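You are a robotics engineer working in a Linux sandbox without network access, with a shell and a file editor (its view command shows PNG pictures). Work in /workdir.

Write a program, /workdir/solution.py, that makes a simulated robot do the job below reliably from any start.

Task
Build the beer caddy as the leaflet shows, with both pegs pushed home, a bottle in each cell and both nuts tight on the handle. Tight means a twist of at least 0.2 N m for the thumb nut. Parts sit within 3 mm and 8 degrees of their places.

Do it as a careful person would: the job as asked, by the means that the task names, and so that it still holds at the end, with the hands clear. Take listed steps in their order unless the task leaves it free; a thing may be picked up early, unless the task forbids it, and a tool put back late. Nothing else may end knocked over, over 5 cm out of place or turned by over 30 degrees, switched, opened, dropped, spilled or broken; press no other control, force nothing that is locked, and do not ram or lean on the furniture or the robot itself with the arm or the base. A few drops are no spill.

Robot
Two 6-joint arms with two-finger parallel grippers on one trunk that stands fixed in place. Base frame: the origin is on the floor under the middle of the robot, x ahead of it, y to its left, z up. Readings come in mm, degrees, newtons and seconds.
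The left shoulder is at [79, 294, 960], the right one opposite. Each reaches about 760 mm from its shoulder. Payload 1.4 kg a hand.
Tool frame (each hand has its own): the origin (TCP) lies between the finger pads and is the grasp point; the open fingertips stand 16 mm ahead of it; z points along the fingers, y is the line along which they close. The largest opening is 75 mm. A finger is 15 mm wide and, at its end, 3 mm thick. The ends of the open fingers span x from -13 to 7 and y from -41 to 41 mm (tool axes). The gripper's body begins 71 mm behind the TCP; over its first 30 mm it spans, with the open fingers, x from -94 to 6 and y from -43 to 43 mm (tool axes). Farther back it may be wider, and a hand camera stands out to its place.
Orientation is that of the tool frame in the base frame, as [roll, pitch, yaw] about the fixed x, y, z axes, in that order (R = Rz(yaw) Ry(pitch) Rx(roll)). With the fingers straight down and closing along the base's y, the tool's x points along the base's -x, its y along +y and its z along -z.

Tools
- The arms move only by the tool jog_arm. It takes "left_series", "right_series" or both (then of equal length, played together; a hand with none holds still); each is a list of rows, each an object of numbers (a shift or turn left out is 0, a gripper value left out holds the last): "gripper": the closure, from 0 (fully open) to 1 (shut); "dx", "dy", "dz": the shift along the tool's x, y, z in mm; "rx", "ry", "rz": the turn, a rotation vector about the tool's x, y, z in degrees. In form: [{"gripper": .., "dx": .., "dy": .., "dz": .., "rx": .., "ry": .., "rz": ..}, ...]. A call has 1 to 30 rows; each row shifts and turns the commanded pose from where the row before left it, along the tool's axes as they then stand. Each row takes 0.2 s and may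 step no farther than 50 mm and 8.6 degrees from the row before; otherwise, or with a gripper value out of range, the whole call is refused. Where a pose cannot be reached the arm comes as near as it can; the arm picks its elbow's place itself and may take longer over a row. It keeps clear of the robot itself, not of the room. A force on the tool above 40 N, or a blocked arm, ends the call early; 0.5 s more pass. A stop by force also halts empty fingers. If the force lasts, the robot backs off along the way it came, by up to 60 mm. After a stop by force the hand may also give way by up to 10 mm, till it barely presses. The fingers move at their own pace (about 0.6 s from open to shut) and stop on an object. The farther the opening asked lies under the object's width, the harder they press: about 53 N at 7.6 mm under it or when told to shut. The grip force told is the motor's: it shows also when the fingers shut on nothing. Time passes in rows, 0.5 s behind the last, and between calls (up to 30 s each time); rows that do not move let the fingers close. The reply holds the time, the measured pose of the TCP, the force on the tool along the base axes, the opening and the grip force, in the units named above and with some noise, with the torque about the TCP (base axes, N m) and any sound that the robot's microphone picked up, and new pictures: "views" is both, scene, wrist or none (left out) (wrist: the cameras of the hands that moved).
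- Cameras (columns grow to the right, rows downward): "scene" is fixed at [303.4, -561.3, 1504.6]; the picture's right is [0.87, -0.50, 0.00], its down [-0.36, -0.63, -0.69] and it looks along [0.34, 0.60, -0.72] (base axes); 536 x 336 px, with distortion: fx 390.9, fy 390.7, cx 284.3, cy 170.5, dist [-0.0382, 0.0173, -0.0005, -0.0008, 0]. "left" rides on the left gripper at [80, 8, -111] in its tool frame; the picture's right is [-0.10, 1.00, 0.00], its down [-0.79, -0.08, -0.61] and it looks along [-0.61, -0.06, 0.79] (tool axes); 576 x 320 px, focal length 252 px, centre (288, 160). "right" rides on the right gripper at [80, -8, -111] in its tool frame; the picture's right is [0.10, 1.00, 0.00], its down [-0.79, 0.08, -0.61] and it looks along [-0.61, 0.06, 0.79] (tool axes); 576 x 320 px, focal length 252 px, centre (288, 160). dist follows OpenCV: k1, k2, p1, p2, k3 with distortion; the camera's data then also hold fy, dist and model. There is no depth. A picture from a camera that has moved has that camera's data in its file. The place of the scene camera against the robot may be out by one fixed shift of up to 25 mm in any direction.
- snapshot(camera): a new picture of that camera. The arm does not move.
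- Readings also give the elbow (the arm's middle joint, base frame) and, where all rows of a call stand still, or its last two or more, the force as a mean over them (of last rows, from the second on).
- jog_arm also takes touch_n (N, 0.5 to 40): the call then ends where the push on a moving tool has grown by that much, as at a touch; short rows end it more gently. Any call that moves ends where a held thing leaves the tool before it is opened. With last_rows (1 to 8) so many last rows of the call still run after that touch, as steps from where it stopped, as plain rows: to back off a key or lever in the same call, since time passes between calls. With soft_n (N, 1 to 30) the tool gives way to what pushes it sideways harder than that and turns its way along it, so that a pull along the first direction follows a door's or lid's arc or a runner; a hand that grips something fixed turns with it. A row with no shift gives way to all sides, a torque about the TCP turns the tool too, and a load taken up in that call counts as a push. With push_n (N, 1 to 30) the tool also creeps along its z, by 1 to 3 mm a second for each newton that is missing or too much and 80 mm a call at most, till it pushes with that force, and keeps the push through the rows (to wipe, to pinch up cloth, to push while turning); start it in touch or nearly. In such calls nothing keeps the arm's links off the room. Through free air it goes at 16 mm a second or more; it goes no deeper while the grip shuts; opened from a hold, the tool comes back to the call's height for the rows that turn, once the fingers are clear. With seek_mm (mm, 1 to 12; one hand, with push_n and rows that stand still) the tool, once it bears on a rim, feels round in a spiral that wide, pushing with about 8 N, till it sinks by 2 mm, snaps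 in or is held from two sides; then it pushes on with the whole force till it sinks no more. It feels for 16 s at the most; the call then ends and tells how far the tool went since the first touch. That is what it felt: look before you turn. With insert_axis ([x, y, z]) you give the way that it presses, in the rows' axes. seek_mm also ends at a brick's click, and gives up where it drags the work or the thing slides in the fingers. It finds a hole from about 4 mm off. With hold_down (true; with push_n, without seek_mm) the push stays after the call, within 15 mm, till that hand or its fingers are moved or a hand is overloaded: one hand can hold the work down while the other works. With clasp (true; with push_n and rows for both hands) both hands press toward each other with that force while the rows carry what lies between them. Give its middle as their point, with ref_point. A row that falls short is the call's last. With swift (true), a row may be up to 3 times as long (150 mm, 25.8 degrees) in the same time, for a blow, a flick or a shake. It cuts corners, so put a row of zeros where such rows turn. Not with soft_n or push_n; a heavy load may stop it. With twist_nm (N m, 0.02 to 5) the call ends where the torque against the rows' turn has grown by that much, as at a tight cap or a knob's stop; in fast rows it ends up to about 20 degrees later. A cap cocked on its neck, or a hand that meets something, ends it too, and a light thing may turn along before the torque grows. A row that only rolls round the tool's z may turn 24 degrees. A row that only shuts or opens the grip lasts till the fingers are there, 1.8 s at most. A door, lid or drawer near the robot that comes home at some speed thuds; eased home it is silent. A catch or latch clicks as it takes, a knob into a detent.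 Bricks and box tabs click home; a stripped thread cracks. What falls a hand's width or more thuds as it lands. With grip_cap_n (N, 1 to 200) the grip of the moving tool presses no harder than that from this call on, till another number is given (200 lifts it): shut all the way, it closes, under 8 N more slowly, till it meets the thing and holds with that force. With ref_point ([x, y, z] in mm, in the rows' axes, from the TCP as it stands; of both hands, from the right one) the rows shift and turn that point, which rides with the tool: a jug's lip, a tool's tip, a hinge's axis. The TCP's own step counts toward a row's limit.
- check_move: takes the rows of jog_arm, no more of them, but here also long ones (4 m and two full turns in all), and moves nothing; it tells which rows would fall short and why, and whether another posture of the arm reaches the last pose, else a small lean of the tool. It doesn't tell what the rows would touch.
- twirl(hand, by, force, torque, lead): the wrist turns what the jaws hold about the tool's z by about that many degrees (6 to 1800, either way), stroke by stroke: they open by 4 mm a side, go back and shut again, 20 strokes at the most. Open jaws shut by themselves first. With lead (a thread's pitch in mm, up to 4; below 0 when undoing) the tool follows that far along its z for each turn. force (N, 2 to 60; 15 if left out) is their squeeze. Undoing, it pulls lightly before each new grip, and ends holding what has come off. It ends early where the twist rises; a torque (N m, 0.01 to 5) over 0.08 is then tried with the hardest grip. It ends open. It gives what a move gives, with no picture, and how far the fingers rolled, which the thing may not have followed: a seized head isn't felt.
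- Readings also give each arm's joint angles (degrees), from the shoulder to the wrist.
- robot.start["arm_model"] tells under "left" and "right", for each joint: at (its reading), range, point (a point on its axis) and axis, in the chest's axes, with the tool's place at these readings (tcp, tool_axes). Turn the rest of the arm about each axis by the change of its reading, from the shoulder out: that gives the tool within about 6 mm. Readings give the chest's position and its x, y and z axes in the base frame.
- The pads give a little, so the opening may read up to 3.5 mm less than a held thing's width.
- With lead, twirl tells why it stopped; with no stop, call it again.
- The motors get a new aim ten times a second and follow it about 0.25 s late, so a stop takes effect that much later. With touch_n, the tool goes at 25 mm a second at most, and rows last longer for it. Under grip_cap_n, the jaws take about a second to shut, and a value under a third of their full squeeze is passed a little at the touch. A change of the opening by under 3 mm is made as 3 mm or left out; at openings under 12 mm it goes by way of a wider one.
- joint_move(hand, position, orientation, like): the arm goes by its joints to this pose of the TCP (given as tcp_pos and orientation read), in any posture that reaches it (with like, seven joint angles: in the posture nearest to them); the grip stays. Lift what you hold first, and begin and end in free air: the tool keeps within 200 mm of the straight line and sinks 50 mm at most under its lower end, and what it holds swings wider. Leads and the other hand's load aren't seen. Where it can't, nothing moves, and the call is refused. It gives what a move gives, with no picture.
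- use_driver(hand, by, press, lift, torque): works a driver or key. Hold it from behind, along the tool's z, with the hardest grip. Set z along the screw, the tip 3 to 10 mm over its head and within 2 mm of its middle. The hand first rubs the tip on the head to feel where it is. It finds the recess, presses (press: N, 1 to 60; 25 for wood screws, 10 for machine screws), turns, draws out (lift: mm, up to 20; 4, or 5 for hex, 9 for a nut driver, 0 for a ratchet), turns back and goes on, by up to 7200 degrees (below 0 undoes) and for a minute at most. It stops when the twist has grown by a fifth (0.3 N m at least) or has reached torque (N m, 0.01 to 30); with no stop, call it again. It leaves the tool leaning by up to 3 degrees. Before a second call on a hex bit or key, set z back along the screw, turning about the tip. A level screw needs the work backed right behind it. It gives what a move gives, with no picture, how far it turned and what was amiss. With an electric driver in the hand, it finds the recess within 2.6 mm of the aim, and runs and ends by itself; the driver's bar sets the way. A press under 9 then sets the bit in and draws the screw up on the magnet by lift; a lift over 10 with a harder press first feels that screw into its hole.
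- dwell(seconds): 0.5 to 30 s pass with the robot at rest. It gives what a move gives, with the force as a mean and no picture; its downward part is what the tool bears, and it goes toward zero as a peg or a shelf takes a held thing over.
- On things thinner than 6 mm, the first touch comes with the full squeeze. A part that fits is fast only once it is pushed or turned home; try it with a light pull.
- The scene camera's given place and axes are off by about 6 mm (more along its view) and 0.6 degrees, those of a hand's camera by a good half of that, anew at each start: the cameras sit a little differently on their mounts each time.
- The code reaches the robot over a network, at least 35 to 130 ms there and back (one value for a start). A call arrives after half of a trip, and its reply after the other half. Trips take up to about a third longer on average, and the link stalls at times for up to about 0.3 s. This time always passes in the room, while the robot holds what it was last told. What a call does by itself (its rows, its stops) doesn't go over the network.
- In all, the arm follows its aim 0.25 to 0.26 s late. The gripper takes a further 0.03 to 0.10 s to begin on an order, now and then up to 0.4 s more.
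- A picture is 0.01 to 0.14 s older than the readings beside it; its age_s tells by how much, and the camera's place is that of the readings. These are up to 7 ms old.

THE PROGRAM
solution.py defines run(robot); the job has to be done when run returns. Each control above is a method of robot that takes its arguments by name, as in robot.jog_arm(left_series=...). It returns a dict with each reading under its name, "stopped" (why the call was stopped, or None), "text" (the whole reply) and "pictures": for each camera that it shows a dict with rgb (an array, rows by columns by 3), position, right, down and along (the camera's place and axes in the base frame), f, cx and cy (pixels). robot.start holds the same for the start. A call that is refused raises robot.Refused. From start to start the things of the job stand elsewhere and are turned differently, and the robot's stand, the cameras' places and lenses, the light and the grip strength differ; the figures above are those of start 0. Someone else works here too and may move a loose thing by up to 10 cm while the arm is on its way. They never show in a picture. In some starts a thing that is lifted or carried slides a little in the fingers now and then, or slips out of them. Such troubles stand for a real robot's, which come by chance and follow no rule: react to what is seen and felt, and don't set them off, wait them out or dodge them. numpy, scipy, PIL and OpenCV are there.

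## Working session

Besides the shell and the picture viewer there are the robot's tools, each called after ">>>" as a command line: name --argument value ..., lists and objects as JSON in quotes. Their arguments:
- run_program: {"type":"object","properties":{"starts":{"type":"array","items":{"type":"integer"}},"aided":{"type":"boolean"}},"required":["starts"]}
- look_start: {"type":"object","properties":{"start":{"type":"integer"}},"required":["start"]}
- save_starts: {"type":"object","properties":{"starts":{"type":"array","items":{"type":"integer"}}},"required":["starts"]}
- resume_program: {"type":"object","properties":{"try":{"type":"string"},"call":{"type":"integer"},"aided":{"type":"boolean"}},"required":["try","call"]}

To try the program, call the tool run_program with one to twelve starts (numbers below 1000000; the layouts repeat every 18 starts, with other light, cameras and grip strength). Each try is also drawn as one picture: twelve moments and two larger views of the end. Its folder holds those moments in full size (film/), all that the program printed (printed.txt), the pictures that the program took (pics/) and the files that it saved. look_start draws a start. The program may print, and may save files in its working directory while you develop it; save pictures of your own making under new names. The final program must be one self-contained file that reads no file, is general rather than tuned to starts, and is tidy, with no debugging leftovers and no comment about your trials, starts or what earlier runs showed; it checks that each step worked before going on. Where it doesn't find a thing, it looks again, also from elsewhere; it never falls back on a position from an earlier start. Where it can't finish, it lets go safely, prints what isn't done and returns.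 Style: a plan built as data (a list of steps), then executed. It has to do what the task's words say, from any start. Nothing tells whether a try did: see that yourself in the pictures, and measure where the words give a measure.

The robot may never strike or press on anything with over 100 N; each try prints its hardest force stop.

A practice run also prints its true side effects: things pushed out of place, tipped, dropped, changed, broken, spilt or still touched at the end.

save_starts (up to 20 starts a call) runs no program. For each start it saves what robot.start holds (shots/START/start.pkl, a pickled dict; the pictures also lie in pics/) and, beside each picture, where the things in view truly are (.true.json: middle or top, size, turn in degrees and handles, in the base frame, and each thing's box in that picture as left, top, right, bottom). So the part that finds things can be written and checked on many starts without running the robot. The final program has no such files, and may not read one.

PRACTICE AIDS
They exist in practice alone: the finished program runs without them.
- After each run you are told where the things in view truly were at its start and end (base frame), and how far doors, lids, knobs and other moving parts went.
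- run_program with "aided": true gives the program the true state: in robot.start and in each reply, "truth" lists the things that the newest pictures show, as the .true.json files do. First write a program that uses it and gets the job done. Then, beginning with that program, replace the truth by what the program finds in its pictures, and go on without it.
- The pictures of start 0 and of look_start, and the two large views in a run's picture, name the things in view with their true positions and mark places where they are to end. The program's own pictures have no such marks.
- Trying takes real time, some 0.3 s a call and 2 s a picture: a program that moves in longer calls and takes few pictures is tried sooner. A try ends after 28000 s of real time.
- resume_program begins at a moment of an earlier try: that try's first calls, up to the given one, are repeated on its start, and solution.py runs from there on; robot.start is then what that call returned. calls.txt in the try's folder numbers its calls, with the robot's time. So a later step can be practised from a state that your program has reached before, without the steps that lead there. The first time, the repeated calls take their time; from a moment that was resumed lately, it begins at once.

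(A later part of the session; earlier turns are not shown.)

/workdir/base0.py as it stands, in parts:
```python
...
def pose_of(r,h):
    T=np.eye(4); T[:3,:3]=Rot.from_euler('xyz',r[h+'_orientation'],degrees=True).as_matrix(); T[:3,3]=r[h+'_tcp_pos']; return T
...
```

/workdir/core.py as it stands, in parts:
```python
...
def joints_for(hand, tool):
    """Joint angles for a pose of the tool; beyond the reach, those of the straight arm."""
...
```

>>> run_program --starts '[5]'

```text
start 5: the program ran to its end; ended at 330 s after 333 calls; force stops 0; side effects: none; picture: runs/007_start5/film.png
truly, at the start (base frame, mm): caddy floor middle [493.0, 26.0, 752.0], turned 6.0 degrees; end board middle [495.0, 322.0, 862.0], turned -90.0 degrees; locking peg middle [361.0, -168.0, 749.0], turned -93.0 degrees; side slat middle [260.0, 270.0, 780.0], turned -90.0 degrees; end board middle [495.0, 258.0, 862.0], turned 90.0 degrees; locking peg middle [302.0, -178.0, 749.0], turned -65.0 degrees; side slat middle [312.0, 270.0, 780.0], turned -90.0 degrees; notched divider middle [315.0, -255.0, 780.0], turned 0.0 degrees; forked divider middle [364.0, 270.0, 776.0], turned -90.0 degrees; handle bar middle [326.0, 17.0, 748.0], turned -70.0 degrees; stubby bottle middle [552.0, -110.0, 824.0], turned 85.0 degrees; stubby bottle middle [550.0, -218.0, 824.0], turned -106.0 degrees; stubby bottle middle [448.0, -114.0, 824.0], turned 88.0 degrees; stubby bottle middle [438.0, -200.0, 824.0], turned 61.0 degrees; thumb nut middle [462.0, 192.0, 747.0], turned 103.0 degrees; thumb nut middle [239.0, 45.0, 747.0], turned -110.0 degrees
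truly, at the end (base frame, mm): caddy floor middle [493.0, 26.0, 752.0], turned 6.0 degrees; end board middle [495.0, 322.0, 862.0], turned -90.0 degrees; locking peg middle [361.0, -168.0, 749.0], turned -93.0 degrees; side slat middle [260.0, 270.0, 780.0], turned -90.0 degrees; end board middle [495.0, 258.0, 862.0], turned 90.0 degrees; locking peg middle [302.0, -178.0, 749.0], turned -65.0 degrees; side slat middle [312.0, 270.0, 780.0], turned -90.0 degrees; notched divider middle [315.0, -255.0, 780.0], turned 0.0 degrees; forked divider middle [364.0, 270.0, 776.0], turned -90.0 degrees; handle bar middle [326.0, 17.0, 748.0], turned -70.0 degrees; stubby bottle middle [552.0, -110.0, 824.0], turned 85.0 degrees; stubby bottle middle [550.0, -218.0, 824.0], turned -106.0 degrees; stubby bottle middle [448.0, -114.0, 824.0], turned 88.0 degrees; stubby bottle middle [438.0, -200.0, 824.0], turned 61.0 degrees; thumb nut middle [462.0, 192.0, 747.0], turned 103.0 degrees; thumb nut middle [239.0, 45.0, 747.0], turned -110.0 degrees
```

```bash
cd /workdir; cat > an1.py <<'E'
import pickle,glob,sys
from base0 import pose_of
from core import *
np.set_printoptions(precision=2,suppress=True,linewidth=220)
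log=pickle.load(open(sorted(glob.glob('runs/*'))[-1]+'/log.pkl','rb')); h='left'
R={}
for tag,cmd,r in log:
    qc=joints_for(h,cmd); qm=joints_for(h,pose_of(r,h))
    if tag[1:2]==('ramp',): R.setdefault(tag,[]).append((qc-qm)[tag[2]])
    else: print(tag,'lag',qc-qm,'pos',pose_of(r,h)[:3,3]-cmd[:3,3],'F',r['left_ft_force'],r['stopped'] or '', (r['text'].split('\n')[-3:] if tag=='touch' else ''))
for k,v in R.items(): print(k,np.array(v))
E
python3 an1.py
```

```text
near lag [ 0.04  0.53 -0.69 -0.26  0.47 -0.27] pos [-4.3  1.   0.2] F [-1.4, 1.5, -1.1]  
('near', 'away') lag [ 0.45  0.17  0.49 -0.19 -0.15 -0.17] pos [3.04 1.23 2.77] F [1.1, -1.1, 1.4]  
('near', 'back') lag [ 0.19 -0.17 -0.07  0.06  0.12  0.98] pos [ 0.5  1.4 -1.2] F [-1.3, 0.4, -1.0]  
('near', 'dither') lag [ 0.03 -0.28  0.08 -0.11 -0.02  0.23] pos [ 0.   0.5 -1.1] F [-0.5, 0.3, 0.1]  
('near', 'away') lag [ 0.08  0.21  0.59  0.25  0.28 -0.23] pos [ 3.42 -2.53  2.72] F [0.0, -0.3, 0.8]  
('near', 'back') lag [ 0.52 -0.14 -0.62 -0.36 -0.04  0.6 ] pos [-2.3  5.4 -3. ] F [0.1, 0.6, -0.7]  
('near', 'dither') lag [ 0.09 -0.19  0.   -0.02 -0.05  0.08] pos [ 0.2  0.7 -1. ] F [-0.3, 1.0, -0.9]  
('near', 'away') lag [-0.12  0.43 -0.41  0.32 -0.28  0.68] pos [-0.16  0.85  0.45] F [-1.1, 0.1, 0.2]  
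('near', 'back') lag [ 0.08 -0.77  0.18 -0.31  0.05 -0.43] pos [-0.7  0.4 -3.2] F [0.9, -1.3, -0.6]  
('near', 'dither') lag [-0.1  -0.6  -0.05  0.23 -0.01  0.09] pos [ 0.1 -0.6 -3.4] F [0.3, -0.4, 0.2]  
('near', 'away') lag [ 0.36  0.57 -0.01  0.62  0.45  0.6 ] pos [ 3.01 -0.85  2.1 ] F [-1.3, 0.5, -1.1]  
('near', 'back') lag [-0.49 -0.94 -0.55 -0.51 -0.76 -0.62] pos [-5.1  2.  -6.8] F [-0.2, 0.3, -1.0]  
('near', 'dwell') lag [-0.26 -0.91 -0.4  -0.44 -0.51 -0.69] pos [-3.9  1.8 -6.1] F [-0.4, -1.0, -0.9]  
far lag [-0.11  0.72 -0.85 -0.37 -0.15 -0.32] pos [-4.4  1.2  0.4] F [-3.3, 1.5, -1.3]  
('far', 'away') lag [ 0.29 -0.37  0.22 -0.37 -0.45 -0.44] pos [ 1.27  3.62 -2.88] F [1.1, 0.2, -0.4]  
('far', 'back') lag [-0.46  0.07 -0.92  0.66  0.19  0.34] pos [-2.9 -3.8 -4. ] F [0.4, -0.6, 0.2]  
('far', 'dither') lag [ 0.   -0.33  0.57 -0.44  0.   -0.  ] pos [ 0.4 -0.2 -0.3] F [0.6, 0.0, 0.0]  
('far', 'away') lag [-0.23 -1.51  0.78 -0.9  -0.28  0.51] pos [ -0.85  -0.83 -10.98] F [3.5, -1.6, 0.5]  
('far', 'back') lag [ 0.14 -0.07  0.55 -0.09 -0.1  -0.35] pos [2.1 0.5 2.8] F [-2.6, 1.4, -1.6]  
('far', 'dither') lag [ 0.14 -0.63 -0.27  0.2   0.06  0.18] pos [ 0.3  1.3 -7.2] F [2.5, -0.7, 0.6]  
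('far', 'away') lag [-0.08  0.03  0.05  0.26  0.44  0.26] pos [ 0.32 -2.18  1.07] F [1.4, -0.5, 0.2]  
('far', 'back') lag [ 0.62 -0.76  0.47 -0.72 -0.31 -0.15] pos [ 2.   6.5 -5.5] F [2.7, -1.3, 1.3]  
('far', 'dither') lag [-0.02  0.15 -0.15  0.   -0.08  0.14] pos [-0.4  0.4  0.4] F [-1.8, 1.3, -1.2]  
('far', 'away') lag [ 0.35  1.37 -1.1   1.44  0.74  0.72] pos [2.59 0.5  7.84] F [-2.8, 1.1, 0.5]  
('far', 'back') lag [-0.42 -1.41 -0.4  -0.9  -0.65 -0.52] pos [ -5.7  -0.1 -17.5] F [-1.8, 0.7, -0.7]  
('far', 'dwell') lag [-0.3  -0.82 -0.57 -0.21 -0.66 -0.48] pos [ -3.3   0.1 -11.8] F [0.7, -0.4, -0.8]  
t lag [ 0.08 -0.85  0.47  0.58 -0.09  0.18] pos [ 4.3 -1.2 -3.1] F [1.8, 0.0, 0.4]  
t lag [-0.42  0.46  1.04 -0.99  0.01 -0.1 ] pos [ 2.4 -4.4  6.5] F [0.5, 0.7, 0.9]  
('press', 770) lag [-0.19  0.64  0.54 -0.78  0.03 -0.08] pos [ 1.7 -2.4  5.7] F [-0.1, -0.3, 1.4]  
('press', 760) lag [-0.16  0.43  0.67 -0.49  0.01 -0.04] pos [ 3.2 -2.9  4.8] F [-0.5, 0.5, 0.0]  
('press', 755) lag [-0.2   0.31  0.65 -0.46  0.02 -0.08] pos [ 2.8 -3.   4. ] F [0.9, 0.0, 0.8]  
('press', 750) lag [-0.17  0.48  0.72 -0.59  0.01 -0.06] pos [ 3.4 -3.1  5.2] F [0.0, -0.1, 0.5]  
('press', 745) lag [-0.18  1.16  0.7  -1.15 -0.01 -0.06] pos [ 3.4 -3.1  9.2] F [-0.4, 1.0, 4.6]  
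('press', 740) lag [-0.13  1.91  0.79 -2.   -0.02 -0.11] pos [ 3.5 -2.8 14. ] F [-2.4, 0.0, 8.6]  
('press', 730) lag [-0.15  3.35  1.1  -3.85 -0.01 -0.13] pos [ 3.5 -3.  23.6] F [-2.6, 2.5, 14.8]  
('press', 720) lag [-0.15  4.92  1.17 -5.48 -0.01 -0.13] pos [ 3.5 -3.  33.2] F [-5.4, 2.5, 21.3]  
('press', 730) lag [-0.15  3.35  1.1  -3.85 -0.01 -0.13] pos [ 3.5 -3.  23.6] F [-4.5, 2.1, 15.5]  
('press', 745) lag [-0.08  1.06  0.83 -1.28  0.01 -0.07] pos [ 3.7 -2.6  9. ] F [-1.2, -0.5, 8.2]  
('press', 760) lag [-0.13 -1.07  0.35  0.91 -0.05 -0.12] pos [ 2.  -1.9 -5.3] F [0.6, -1.8, -0.8]  
('press', 790) lag [-0.09 -0.78 -0.45  0.42  0.01 -0.  ] pos [-3.5  1.2 -6.2] F [-0.5, 0.0, -2.1]  
touch lag [-0.12  3.33  1.36 -4.08 -0.   -0.1 ] pos [ 4.3 -3.2 24.3] F [-0.4, 0.5, 0.1] stopped in row 2 (left hand): the force on the tool changed by as much as was asked; the commanded pose now lies on the row's line, as far along as the tool got ['chest position: [0.2, -0.1, 960.0]', 'chest axes: [[1.0, 0.0, 0.0], [0.0, 1.0, 0.0], [0.0, 0.0, 1.0]]', "stopped in row 2 (left hand): the force on the tool changed by as much as was asked; the commanded pose now lies on the row's line, as far along as the tool got"]
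null lag [-0.01  0.07 -0.13  0.16 -0.01 -0.  ] pos [0. 0. 0.] F [-0.5, 0.4, 0.9]  
up lag [-0.05 -1.12 -0.83  0.64  0.08  0.02] pos [-6.3  2.7 -9.5] F [0.2, 0.3, -0.9]  
up lag [ 0.08 -0.75 -0.5   0.54  0.01  0.06] pos [-2.7  2.  -6.3] F [0.5, -0.2, -1.6]  
down lag [ 0.    0.85  0.4  -0.13  0.05  0.03] pos [ 4.3 -2.4  6.6] F [0.2, -1.0, 0.5]  
('near', 'ramp', 0) [ 0.    0.2   0.2   0.24  0.26  0.27  0.09 -0.04 -0.22 -0.21 -0.31 -0.31 -0.44 -0.47 -0.31 -0.28 -0.32 -0.33 -0.16 -0.05  0.08  0.11  0.21  0.15]
('near', 'ramp', 1) [ 0.61  0.73  0.85  0.44  0.64  0.3   0.05 -0.23 -0.47 -0.64 -0.89 -1.04 -1.21 -1.11 -1.11 -0.69 -0.94 -0.88 -0.63 -0.39 -0.15  0.1   0.26  0.51]
('near', 'ramp', 2) [ 0.24  0.45  0.36  0.38  0.4   0.36  0.1  -0.12 -0.4  -0.45 -0.44 -0.52 -0.01 -0.28 -0.49 -0.39 -0.68 -0.53 -0.28 -0.05  0.24  0.21  0.34  0.49]
('near', 'ramp', 3) [ 0.33  0.32  0.57  0.55  0.53  0.64  0.2  -0.08 -0.56 -0.54 -0.65 -0.74 -0.54 -0.35 -0.27 -0.35 -0.45 -0.77 -0.25  0.04  0.44  0.48  0.33  0.23]
('near', 'ramp', 4) [ 0.23  0.51  0.3   0.6   0.4   0.16 -0.12 -0.32 -0.72 -0.59 -0.5  -0.45 -0.24 -0.74 -0.54 -0.43 -0.51 -0.71 -0.31 -0.01  0.09  0.37  0.06  0.57]
('near', 'ramp', 5) [ 0.09  0.48  0.39  0.47  0.82  0.65  0.25 -0.06 -0.45 -0.5  -0.3  -0.7  -0.55 -0.3  -0.61 -0.18 -0.56 -0.27  0.08  0.37  0.72  0.58  0.41  0.24]
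('far', 'ramp', 0) [-0.09 -0.01  0.15  0.26  0.23  0.25  0.15 -0.05 -0.1  -0.19 -0.16 -0.24 -0.23 -0.24 -0.26 -0.44 -0.47 -0.43 -0.32 -0.15 -0.1   0.06  0.1  -0.  ]
('far', 'ramp', 1) [ 0.52  0.74  0.4   0.75  0.98  0.9   0.65  0.44  0.31 -0.04 -0.19 -0.54 -0.75 -1.   -1.14 -1.48 -1.09 -1.42 -1.08 -0.98 -0.55 -0.39 -0.14  0.11]
('far', 'ramp', 2) [ 0.38  0.46  0.18  0.43  0.37  0.1   0.06 -0.1  -0.35 -0.2  -0.4  -0.27 -0.4  -0.22 -0.23  0.03  0.25  0.08  0.27  0.08  0.2   0.42  0.52  0.66]
('far', 'ramp', 3) [ 0.3   0.72  0.46  1.    0.81  0.29 -0.17 -0.3  -0.44 -0.17 -0.21 -0.19 -0.41 -0.59 -0.17 -0.43 -0.82 -0.48 -0.05 -0.13  0.45  0.5   0.47  0.86]
('far', 'ramp', 4) [ 0.24  0.08  0.21  0.4   0.43  0.46  0.23 -0.22 -0.29 -0.14 -0.72 -0.58 -0.58 -0.58 -0.67 -0.9  -0.59 -0.69 -0.25  0.05  0.25  0.29  0.4   0.63]
('far', 'ramp', 5) [ 0.29  0.25  0.68  0.44  0.48  0.74  0.41  0.01 -0.39 -0.42 -0.53 -0.4  -0.57 -0.5  -0.42 -0.67 -0.63 -0.54 -0.15  0.15  0.37  0.58  0.78  0.55]
```

```bash
cd /workdir && ls -la . src dev 2>/dev/null && wc -l src/*.py && cat build.py && cat src/p1_geometry.py
```

```text
.:
total 167584
drwxr-xr-x 10 agent agent     4096 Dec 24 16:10 .
drwxr-xr-x 22 root  root      4096 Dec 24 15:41 ..
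drwxr-xr-x  2 agent agent     4096 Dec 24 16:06 __pycache__
-rw-r--r--  1 agent agent      573 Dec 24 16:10 an1.py
-rw-r--r--  1 agent agent     1655 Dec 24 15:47 base0.py
-rw-r--r--  1 agent agent      360 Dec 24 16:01 build.py
-rw-r--r--  1 agent agent 85738408 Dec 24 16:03 cal1.pkl
-rw-r--r--  1 agent agent     2451 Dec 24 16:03 cal1.py
-rw-r--r--  1 agent agent 85740128 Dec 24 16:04 cal2.pkl
-rw-r--r--  1 agent agent     4196 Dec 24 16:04 cal2.py
-rw-r--r--  1 agent agent     1154 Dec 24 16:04 cal3.py
-rw-r--r--  1 agent agent     3939 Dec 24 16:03 cal_shapes.py
-rw-r--r--  1 agent agent    22438 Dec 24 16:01 core.py
-rw-r--r--  1 agent agent      755 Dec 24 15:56 crop.py
drwxr-xr-x  2 agent agent     4096 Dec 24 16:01 dev
-rw-r--r--  1 agent agent     1686 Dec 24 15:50 kin0.py
-rw-r--r--  1 agent agent      641 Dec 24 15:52 mont.py
drwxr-xr-x  2 agent agent     4096 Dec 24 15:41 pics
drwxr-xr-x  8 agent agent     4096 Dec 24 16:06 runs
drwxr-xr-x 20 agent agent     4096 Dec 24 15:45 shots
-rw-r--r--  1 agent agent     1832 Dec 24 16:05 solution.py
drwxr-xr-x  2 agent agent     4096 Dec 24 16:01 src
drwxr-xr-x  3 agent agent     4096 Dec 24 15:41 start0
-rw-r--r--  1 agent agent      263 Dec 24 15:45 up.py
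drwxr-xr-x  2 agent agent     4096 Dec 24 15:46 v

dev:
total 8
drwxr-xr-x  2 agent agent 4096 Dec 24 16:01 .
drwxr-xr-x 10 agent agent 4096 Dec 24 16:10 ..

src:
total 36
drwxr-xr-x  2 agent agent  4096 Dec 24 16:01 .
drwxr-xr-x 10 agent agent  4096 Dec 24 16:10 ..
-rw-r--r--  1 agent agent  5317 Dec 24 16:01 p1_geometry.py
-rw-r--r--  1 agent agent  5476 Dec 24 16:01 p2_shapes.py
-rw-r--r--  1 agent agent 11645 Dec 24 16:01 p3_sight.py
  170 src/p1_geometry.py
  119 src/p2_shapes.py
  211 src/p3_sight.py
  500 total
import glob,sys
src=''.join(open(f).read() for f in sorted(glob.glob('/workdir/src/p*.py')))
open('/workdir/core.py','w').write(src)
if len(sys.argv)>1:
    if sys.argv[1]=='final': open('/workdir/solution.py','w').write(src)
    else: open('/workdir/solution.py','w').write(src+'\n\n'+''.join(open('/workdir/dev/'+a+'.py').read()+'\n' for a in sys.argv[1:]))
import itertools
from collections import namedtuple

import cv2
import numpy as np
from scipy.spatial import ConvexHull
from scipy.spatial.transform import Rotation

HANDS = ("left", "right")
BENCH_Z = 740.0
UP = np.array([0.0, 0.0, 1.0])


class Trouble(Exception):
    """A step did not work out; the message tells what was seen or felt."""


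# ---------------------------------------------------------------- geometry (mm and degrees)

def rot(axis, degrees):
    c, s = np.cos(np.radians(degrees)), np.sin(np.radians(degrees))
    if axis == "x":
        return np.array([[1, 0, 0], [0, c, -s], [0, s, c]])
    if axis == "y":
        return np.array([[c, 0, s], [0, 1, 0], [-s, 0, c]])
    return np.array([[c, -s, 0], [s, c, 0], [0, 0, 1]])


def frame(position=(0, 0, 0), rotation=None):
    pose = np.eye(4)
    pose[:3, 3] = position
    if rotation is not None:
        pose[:3, :3] = rotation
    return pose


def flat(x, y, z, yaw=0.0):
    return frame((x, y, z), rot("z", yaw))


def inv(pose):
    return frame(-pose[:3, :3].T @ pose[:3, 3], pose[:3, :3].T)


def apply(pose, points):
    return np.asarray(points, float) @ pose[:3, :3].T + pose[:3, 3]


def shifted(pose, offset):
    return frame(pose[:3, 3] + offset, pose[:3, :3])


def from_rotvec(degrees):
    return cv2.Rodrigues(np.radians(np.asarray(degrees, float)))[0]


def to_rotvec(rotation):
    return Rotation.from_matrix(rotation).as_rotvec(degrees=True)


def difference(a, b):
    """Shift and turn, along the base's axes, that lead from pose a to pose b."""
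    return b[:3, 3] - a[:3, 3], to_rotvec(b[:3, :3] @ a[:3, :3].T)


def between(a, b, share):
    shift, turn = difference(a, b)
    return frame(a[:3, 3] + share * shift, from_rotvec(share * turn) @ a[:3, :3])


def turned_about(pose, point, turn):
    rotation = from_rotvec(turn)
    return frame(point + rotation @ (pose[:3, 3] - point), rotation @ pose[:3, :3])


def yaw_of(pose):
    return np.degrees(np.arctan2(pose[1, 0], pose[0, 0]))


def tilt_of(pose):
    return np.degrees(np.arccos(np.clip(pose[2, 2], -1, 1)))


def wrap(degrees, period=360.0):
    return (degrees + period / 2) % period - period / 2


def norm(vector):
    return float(np.linalg.norm(vector))


def unit(vectors):
    return vectors / np.maximum(np.linalg.norm(vectors, axis=-1, keepdims=True), 1e-9)


def pointing(yaw=0.0, pitch=0.0, roll=0.0):
    """Tool axes with the fingers down, then swung forward by pitch and turned by yaw."""
    return rot("z", yaw) @ rot("y", -pitch) @ rot("x", roll) @ np.diag([-1.0, 1.0, -1.0])


# ---------------------------------------------------------------- the arms' kinematics

JOINT_LOW = np.array([-148.0, -88.0, 2.0, -88.0, 2.0, -118.0])
JOINT_HIGH = np.array([173.0, 118.0, 175.0, 88.0, 178.0, 118.0])
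FLANGE_TO_TOOL = np.array([[0.0, 0.0, 1.0], [0.0, 1.0, 0.0], [-1.0, 0.0, 0.0]])
WRIST_TO_TCP = np.array([166.3, 0.0, -44.0])
UPPER_ARM, FOREARM, WRIST_LINK = 264.0, np.array([245.0, 0.0, 60.0]), 74.0


def side_of(hand):
    return 1.0 if hand == "left" else -1.0


def other(hand):
    return HANDS[hand == "left"]


def arm_base(hand):
    return np.array([60.0, 300.0 * side_of(hand), 960.0])


def chain(hand, q):
    """The tool's pose, and each joint's place and axis, at the joint angles q."""
    s = side_of(hand)
    r1 = rot("z", -s * q[0])
    r2 = r1 @ rot("y", q[1])
    r3 = r2 @ rot("y", q[2] - 90)
    r4 = r3 @ rot("y", q[3])
    r5 = r4 @ rot("z", s * (q[4] - 90))
    r6 = r5 @ rot("x", -s * q[5])
    base = arm_base(hand)
    shoulder = base + 20 * r1[:, 0]
    elbow = shoulder + UPPER_ARM * r2[:, 2]
    bend = elbow + r3 @ FOREARM
    wrist = bend + WRIST_LINK * r4[:, 0]
    tool = frame(wrist + r6 @ WRIST_TO_TCP, r6 @ FLANGE_TO_TOOL)
    places = np.array([base, shoulder, elbow, bend, wrist, wrist])
    axes = np.array([-s * UP, r1[:, 1], r1[:, 1], r1[:, 1], s * r4[:, 2], -s * r5[:, 0]])
    return tool, places, axes


def tool_at(hand, q):
    return chain(hand, q)[0]


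def joints_for(hand, tool):
    """Joint angles for a pose of the tool; beyond the reach, those of the straight arm."""
    s = side_of(hand)
    flange = tool[:3, :3] @ FLANGE_TO_TOOL.T
    wrist = tool[:3, 3] - flange @ WRIST_TO_TCP - arm_base(hand)
    swing = np.degrees(np.arctan2(wrist[1], wrist[0]))
    local = rot("z", -swing) @ flange
    side = np.degrees(np.arcsin(np.clip(local[1, 0], -1, 1)))
    dip = np.arctan2(-local[2, 0], local[0, 0])
    rest = (rot("y", np.degrees(dip)) @ rot("z", side)).T @ local
    roll = np.degrees(np.arctan2(rest[2, 1], rest[1, 1]))
    out = np.hypot(wrist[0], wrist[1]) - 20 - WRIST_LINK * np.cos(dip)
    up = wrist[2] + WRIST_LINK * np.sin(dip)
    a, b, d = UPPER_ARM, norm(FOREARM), max(np.hypot(out, up), 20.0)
    lean = np.arctan2(out, up) - np.arccos(np.clip((a * a + d * d - b * b) / (2 * a * d), -1, 1))
    elbow = np.arccos(np.clip((d * d - a * a - b * b) / (2 * a * b), -1, 1)) + np.arctan2(60, 245)
    q2, q3 = np.degrees(lean), np.degrees(elbow)
    return np.array([-s * swing, q2, q3, np.degrees(dip) - q2 - q3 + 90, 90 + s * side, -s * roll])


def joint_room(q):
    """Degrees that are left to the nearest joint stop or to a straight elbow."""
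    room = np.minimum(q - JOINT_LOW, JOINT_HIGH - q)
    room[2] = min(room[2], (q[2] - 24.0) / 2)
    return room.min()
```

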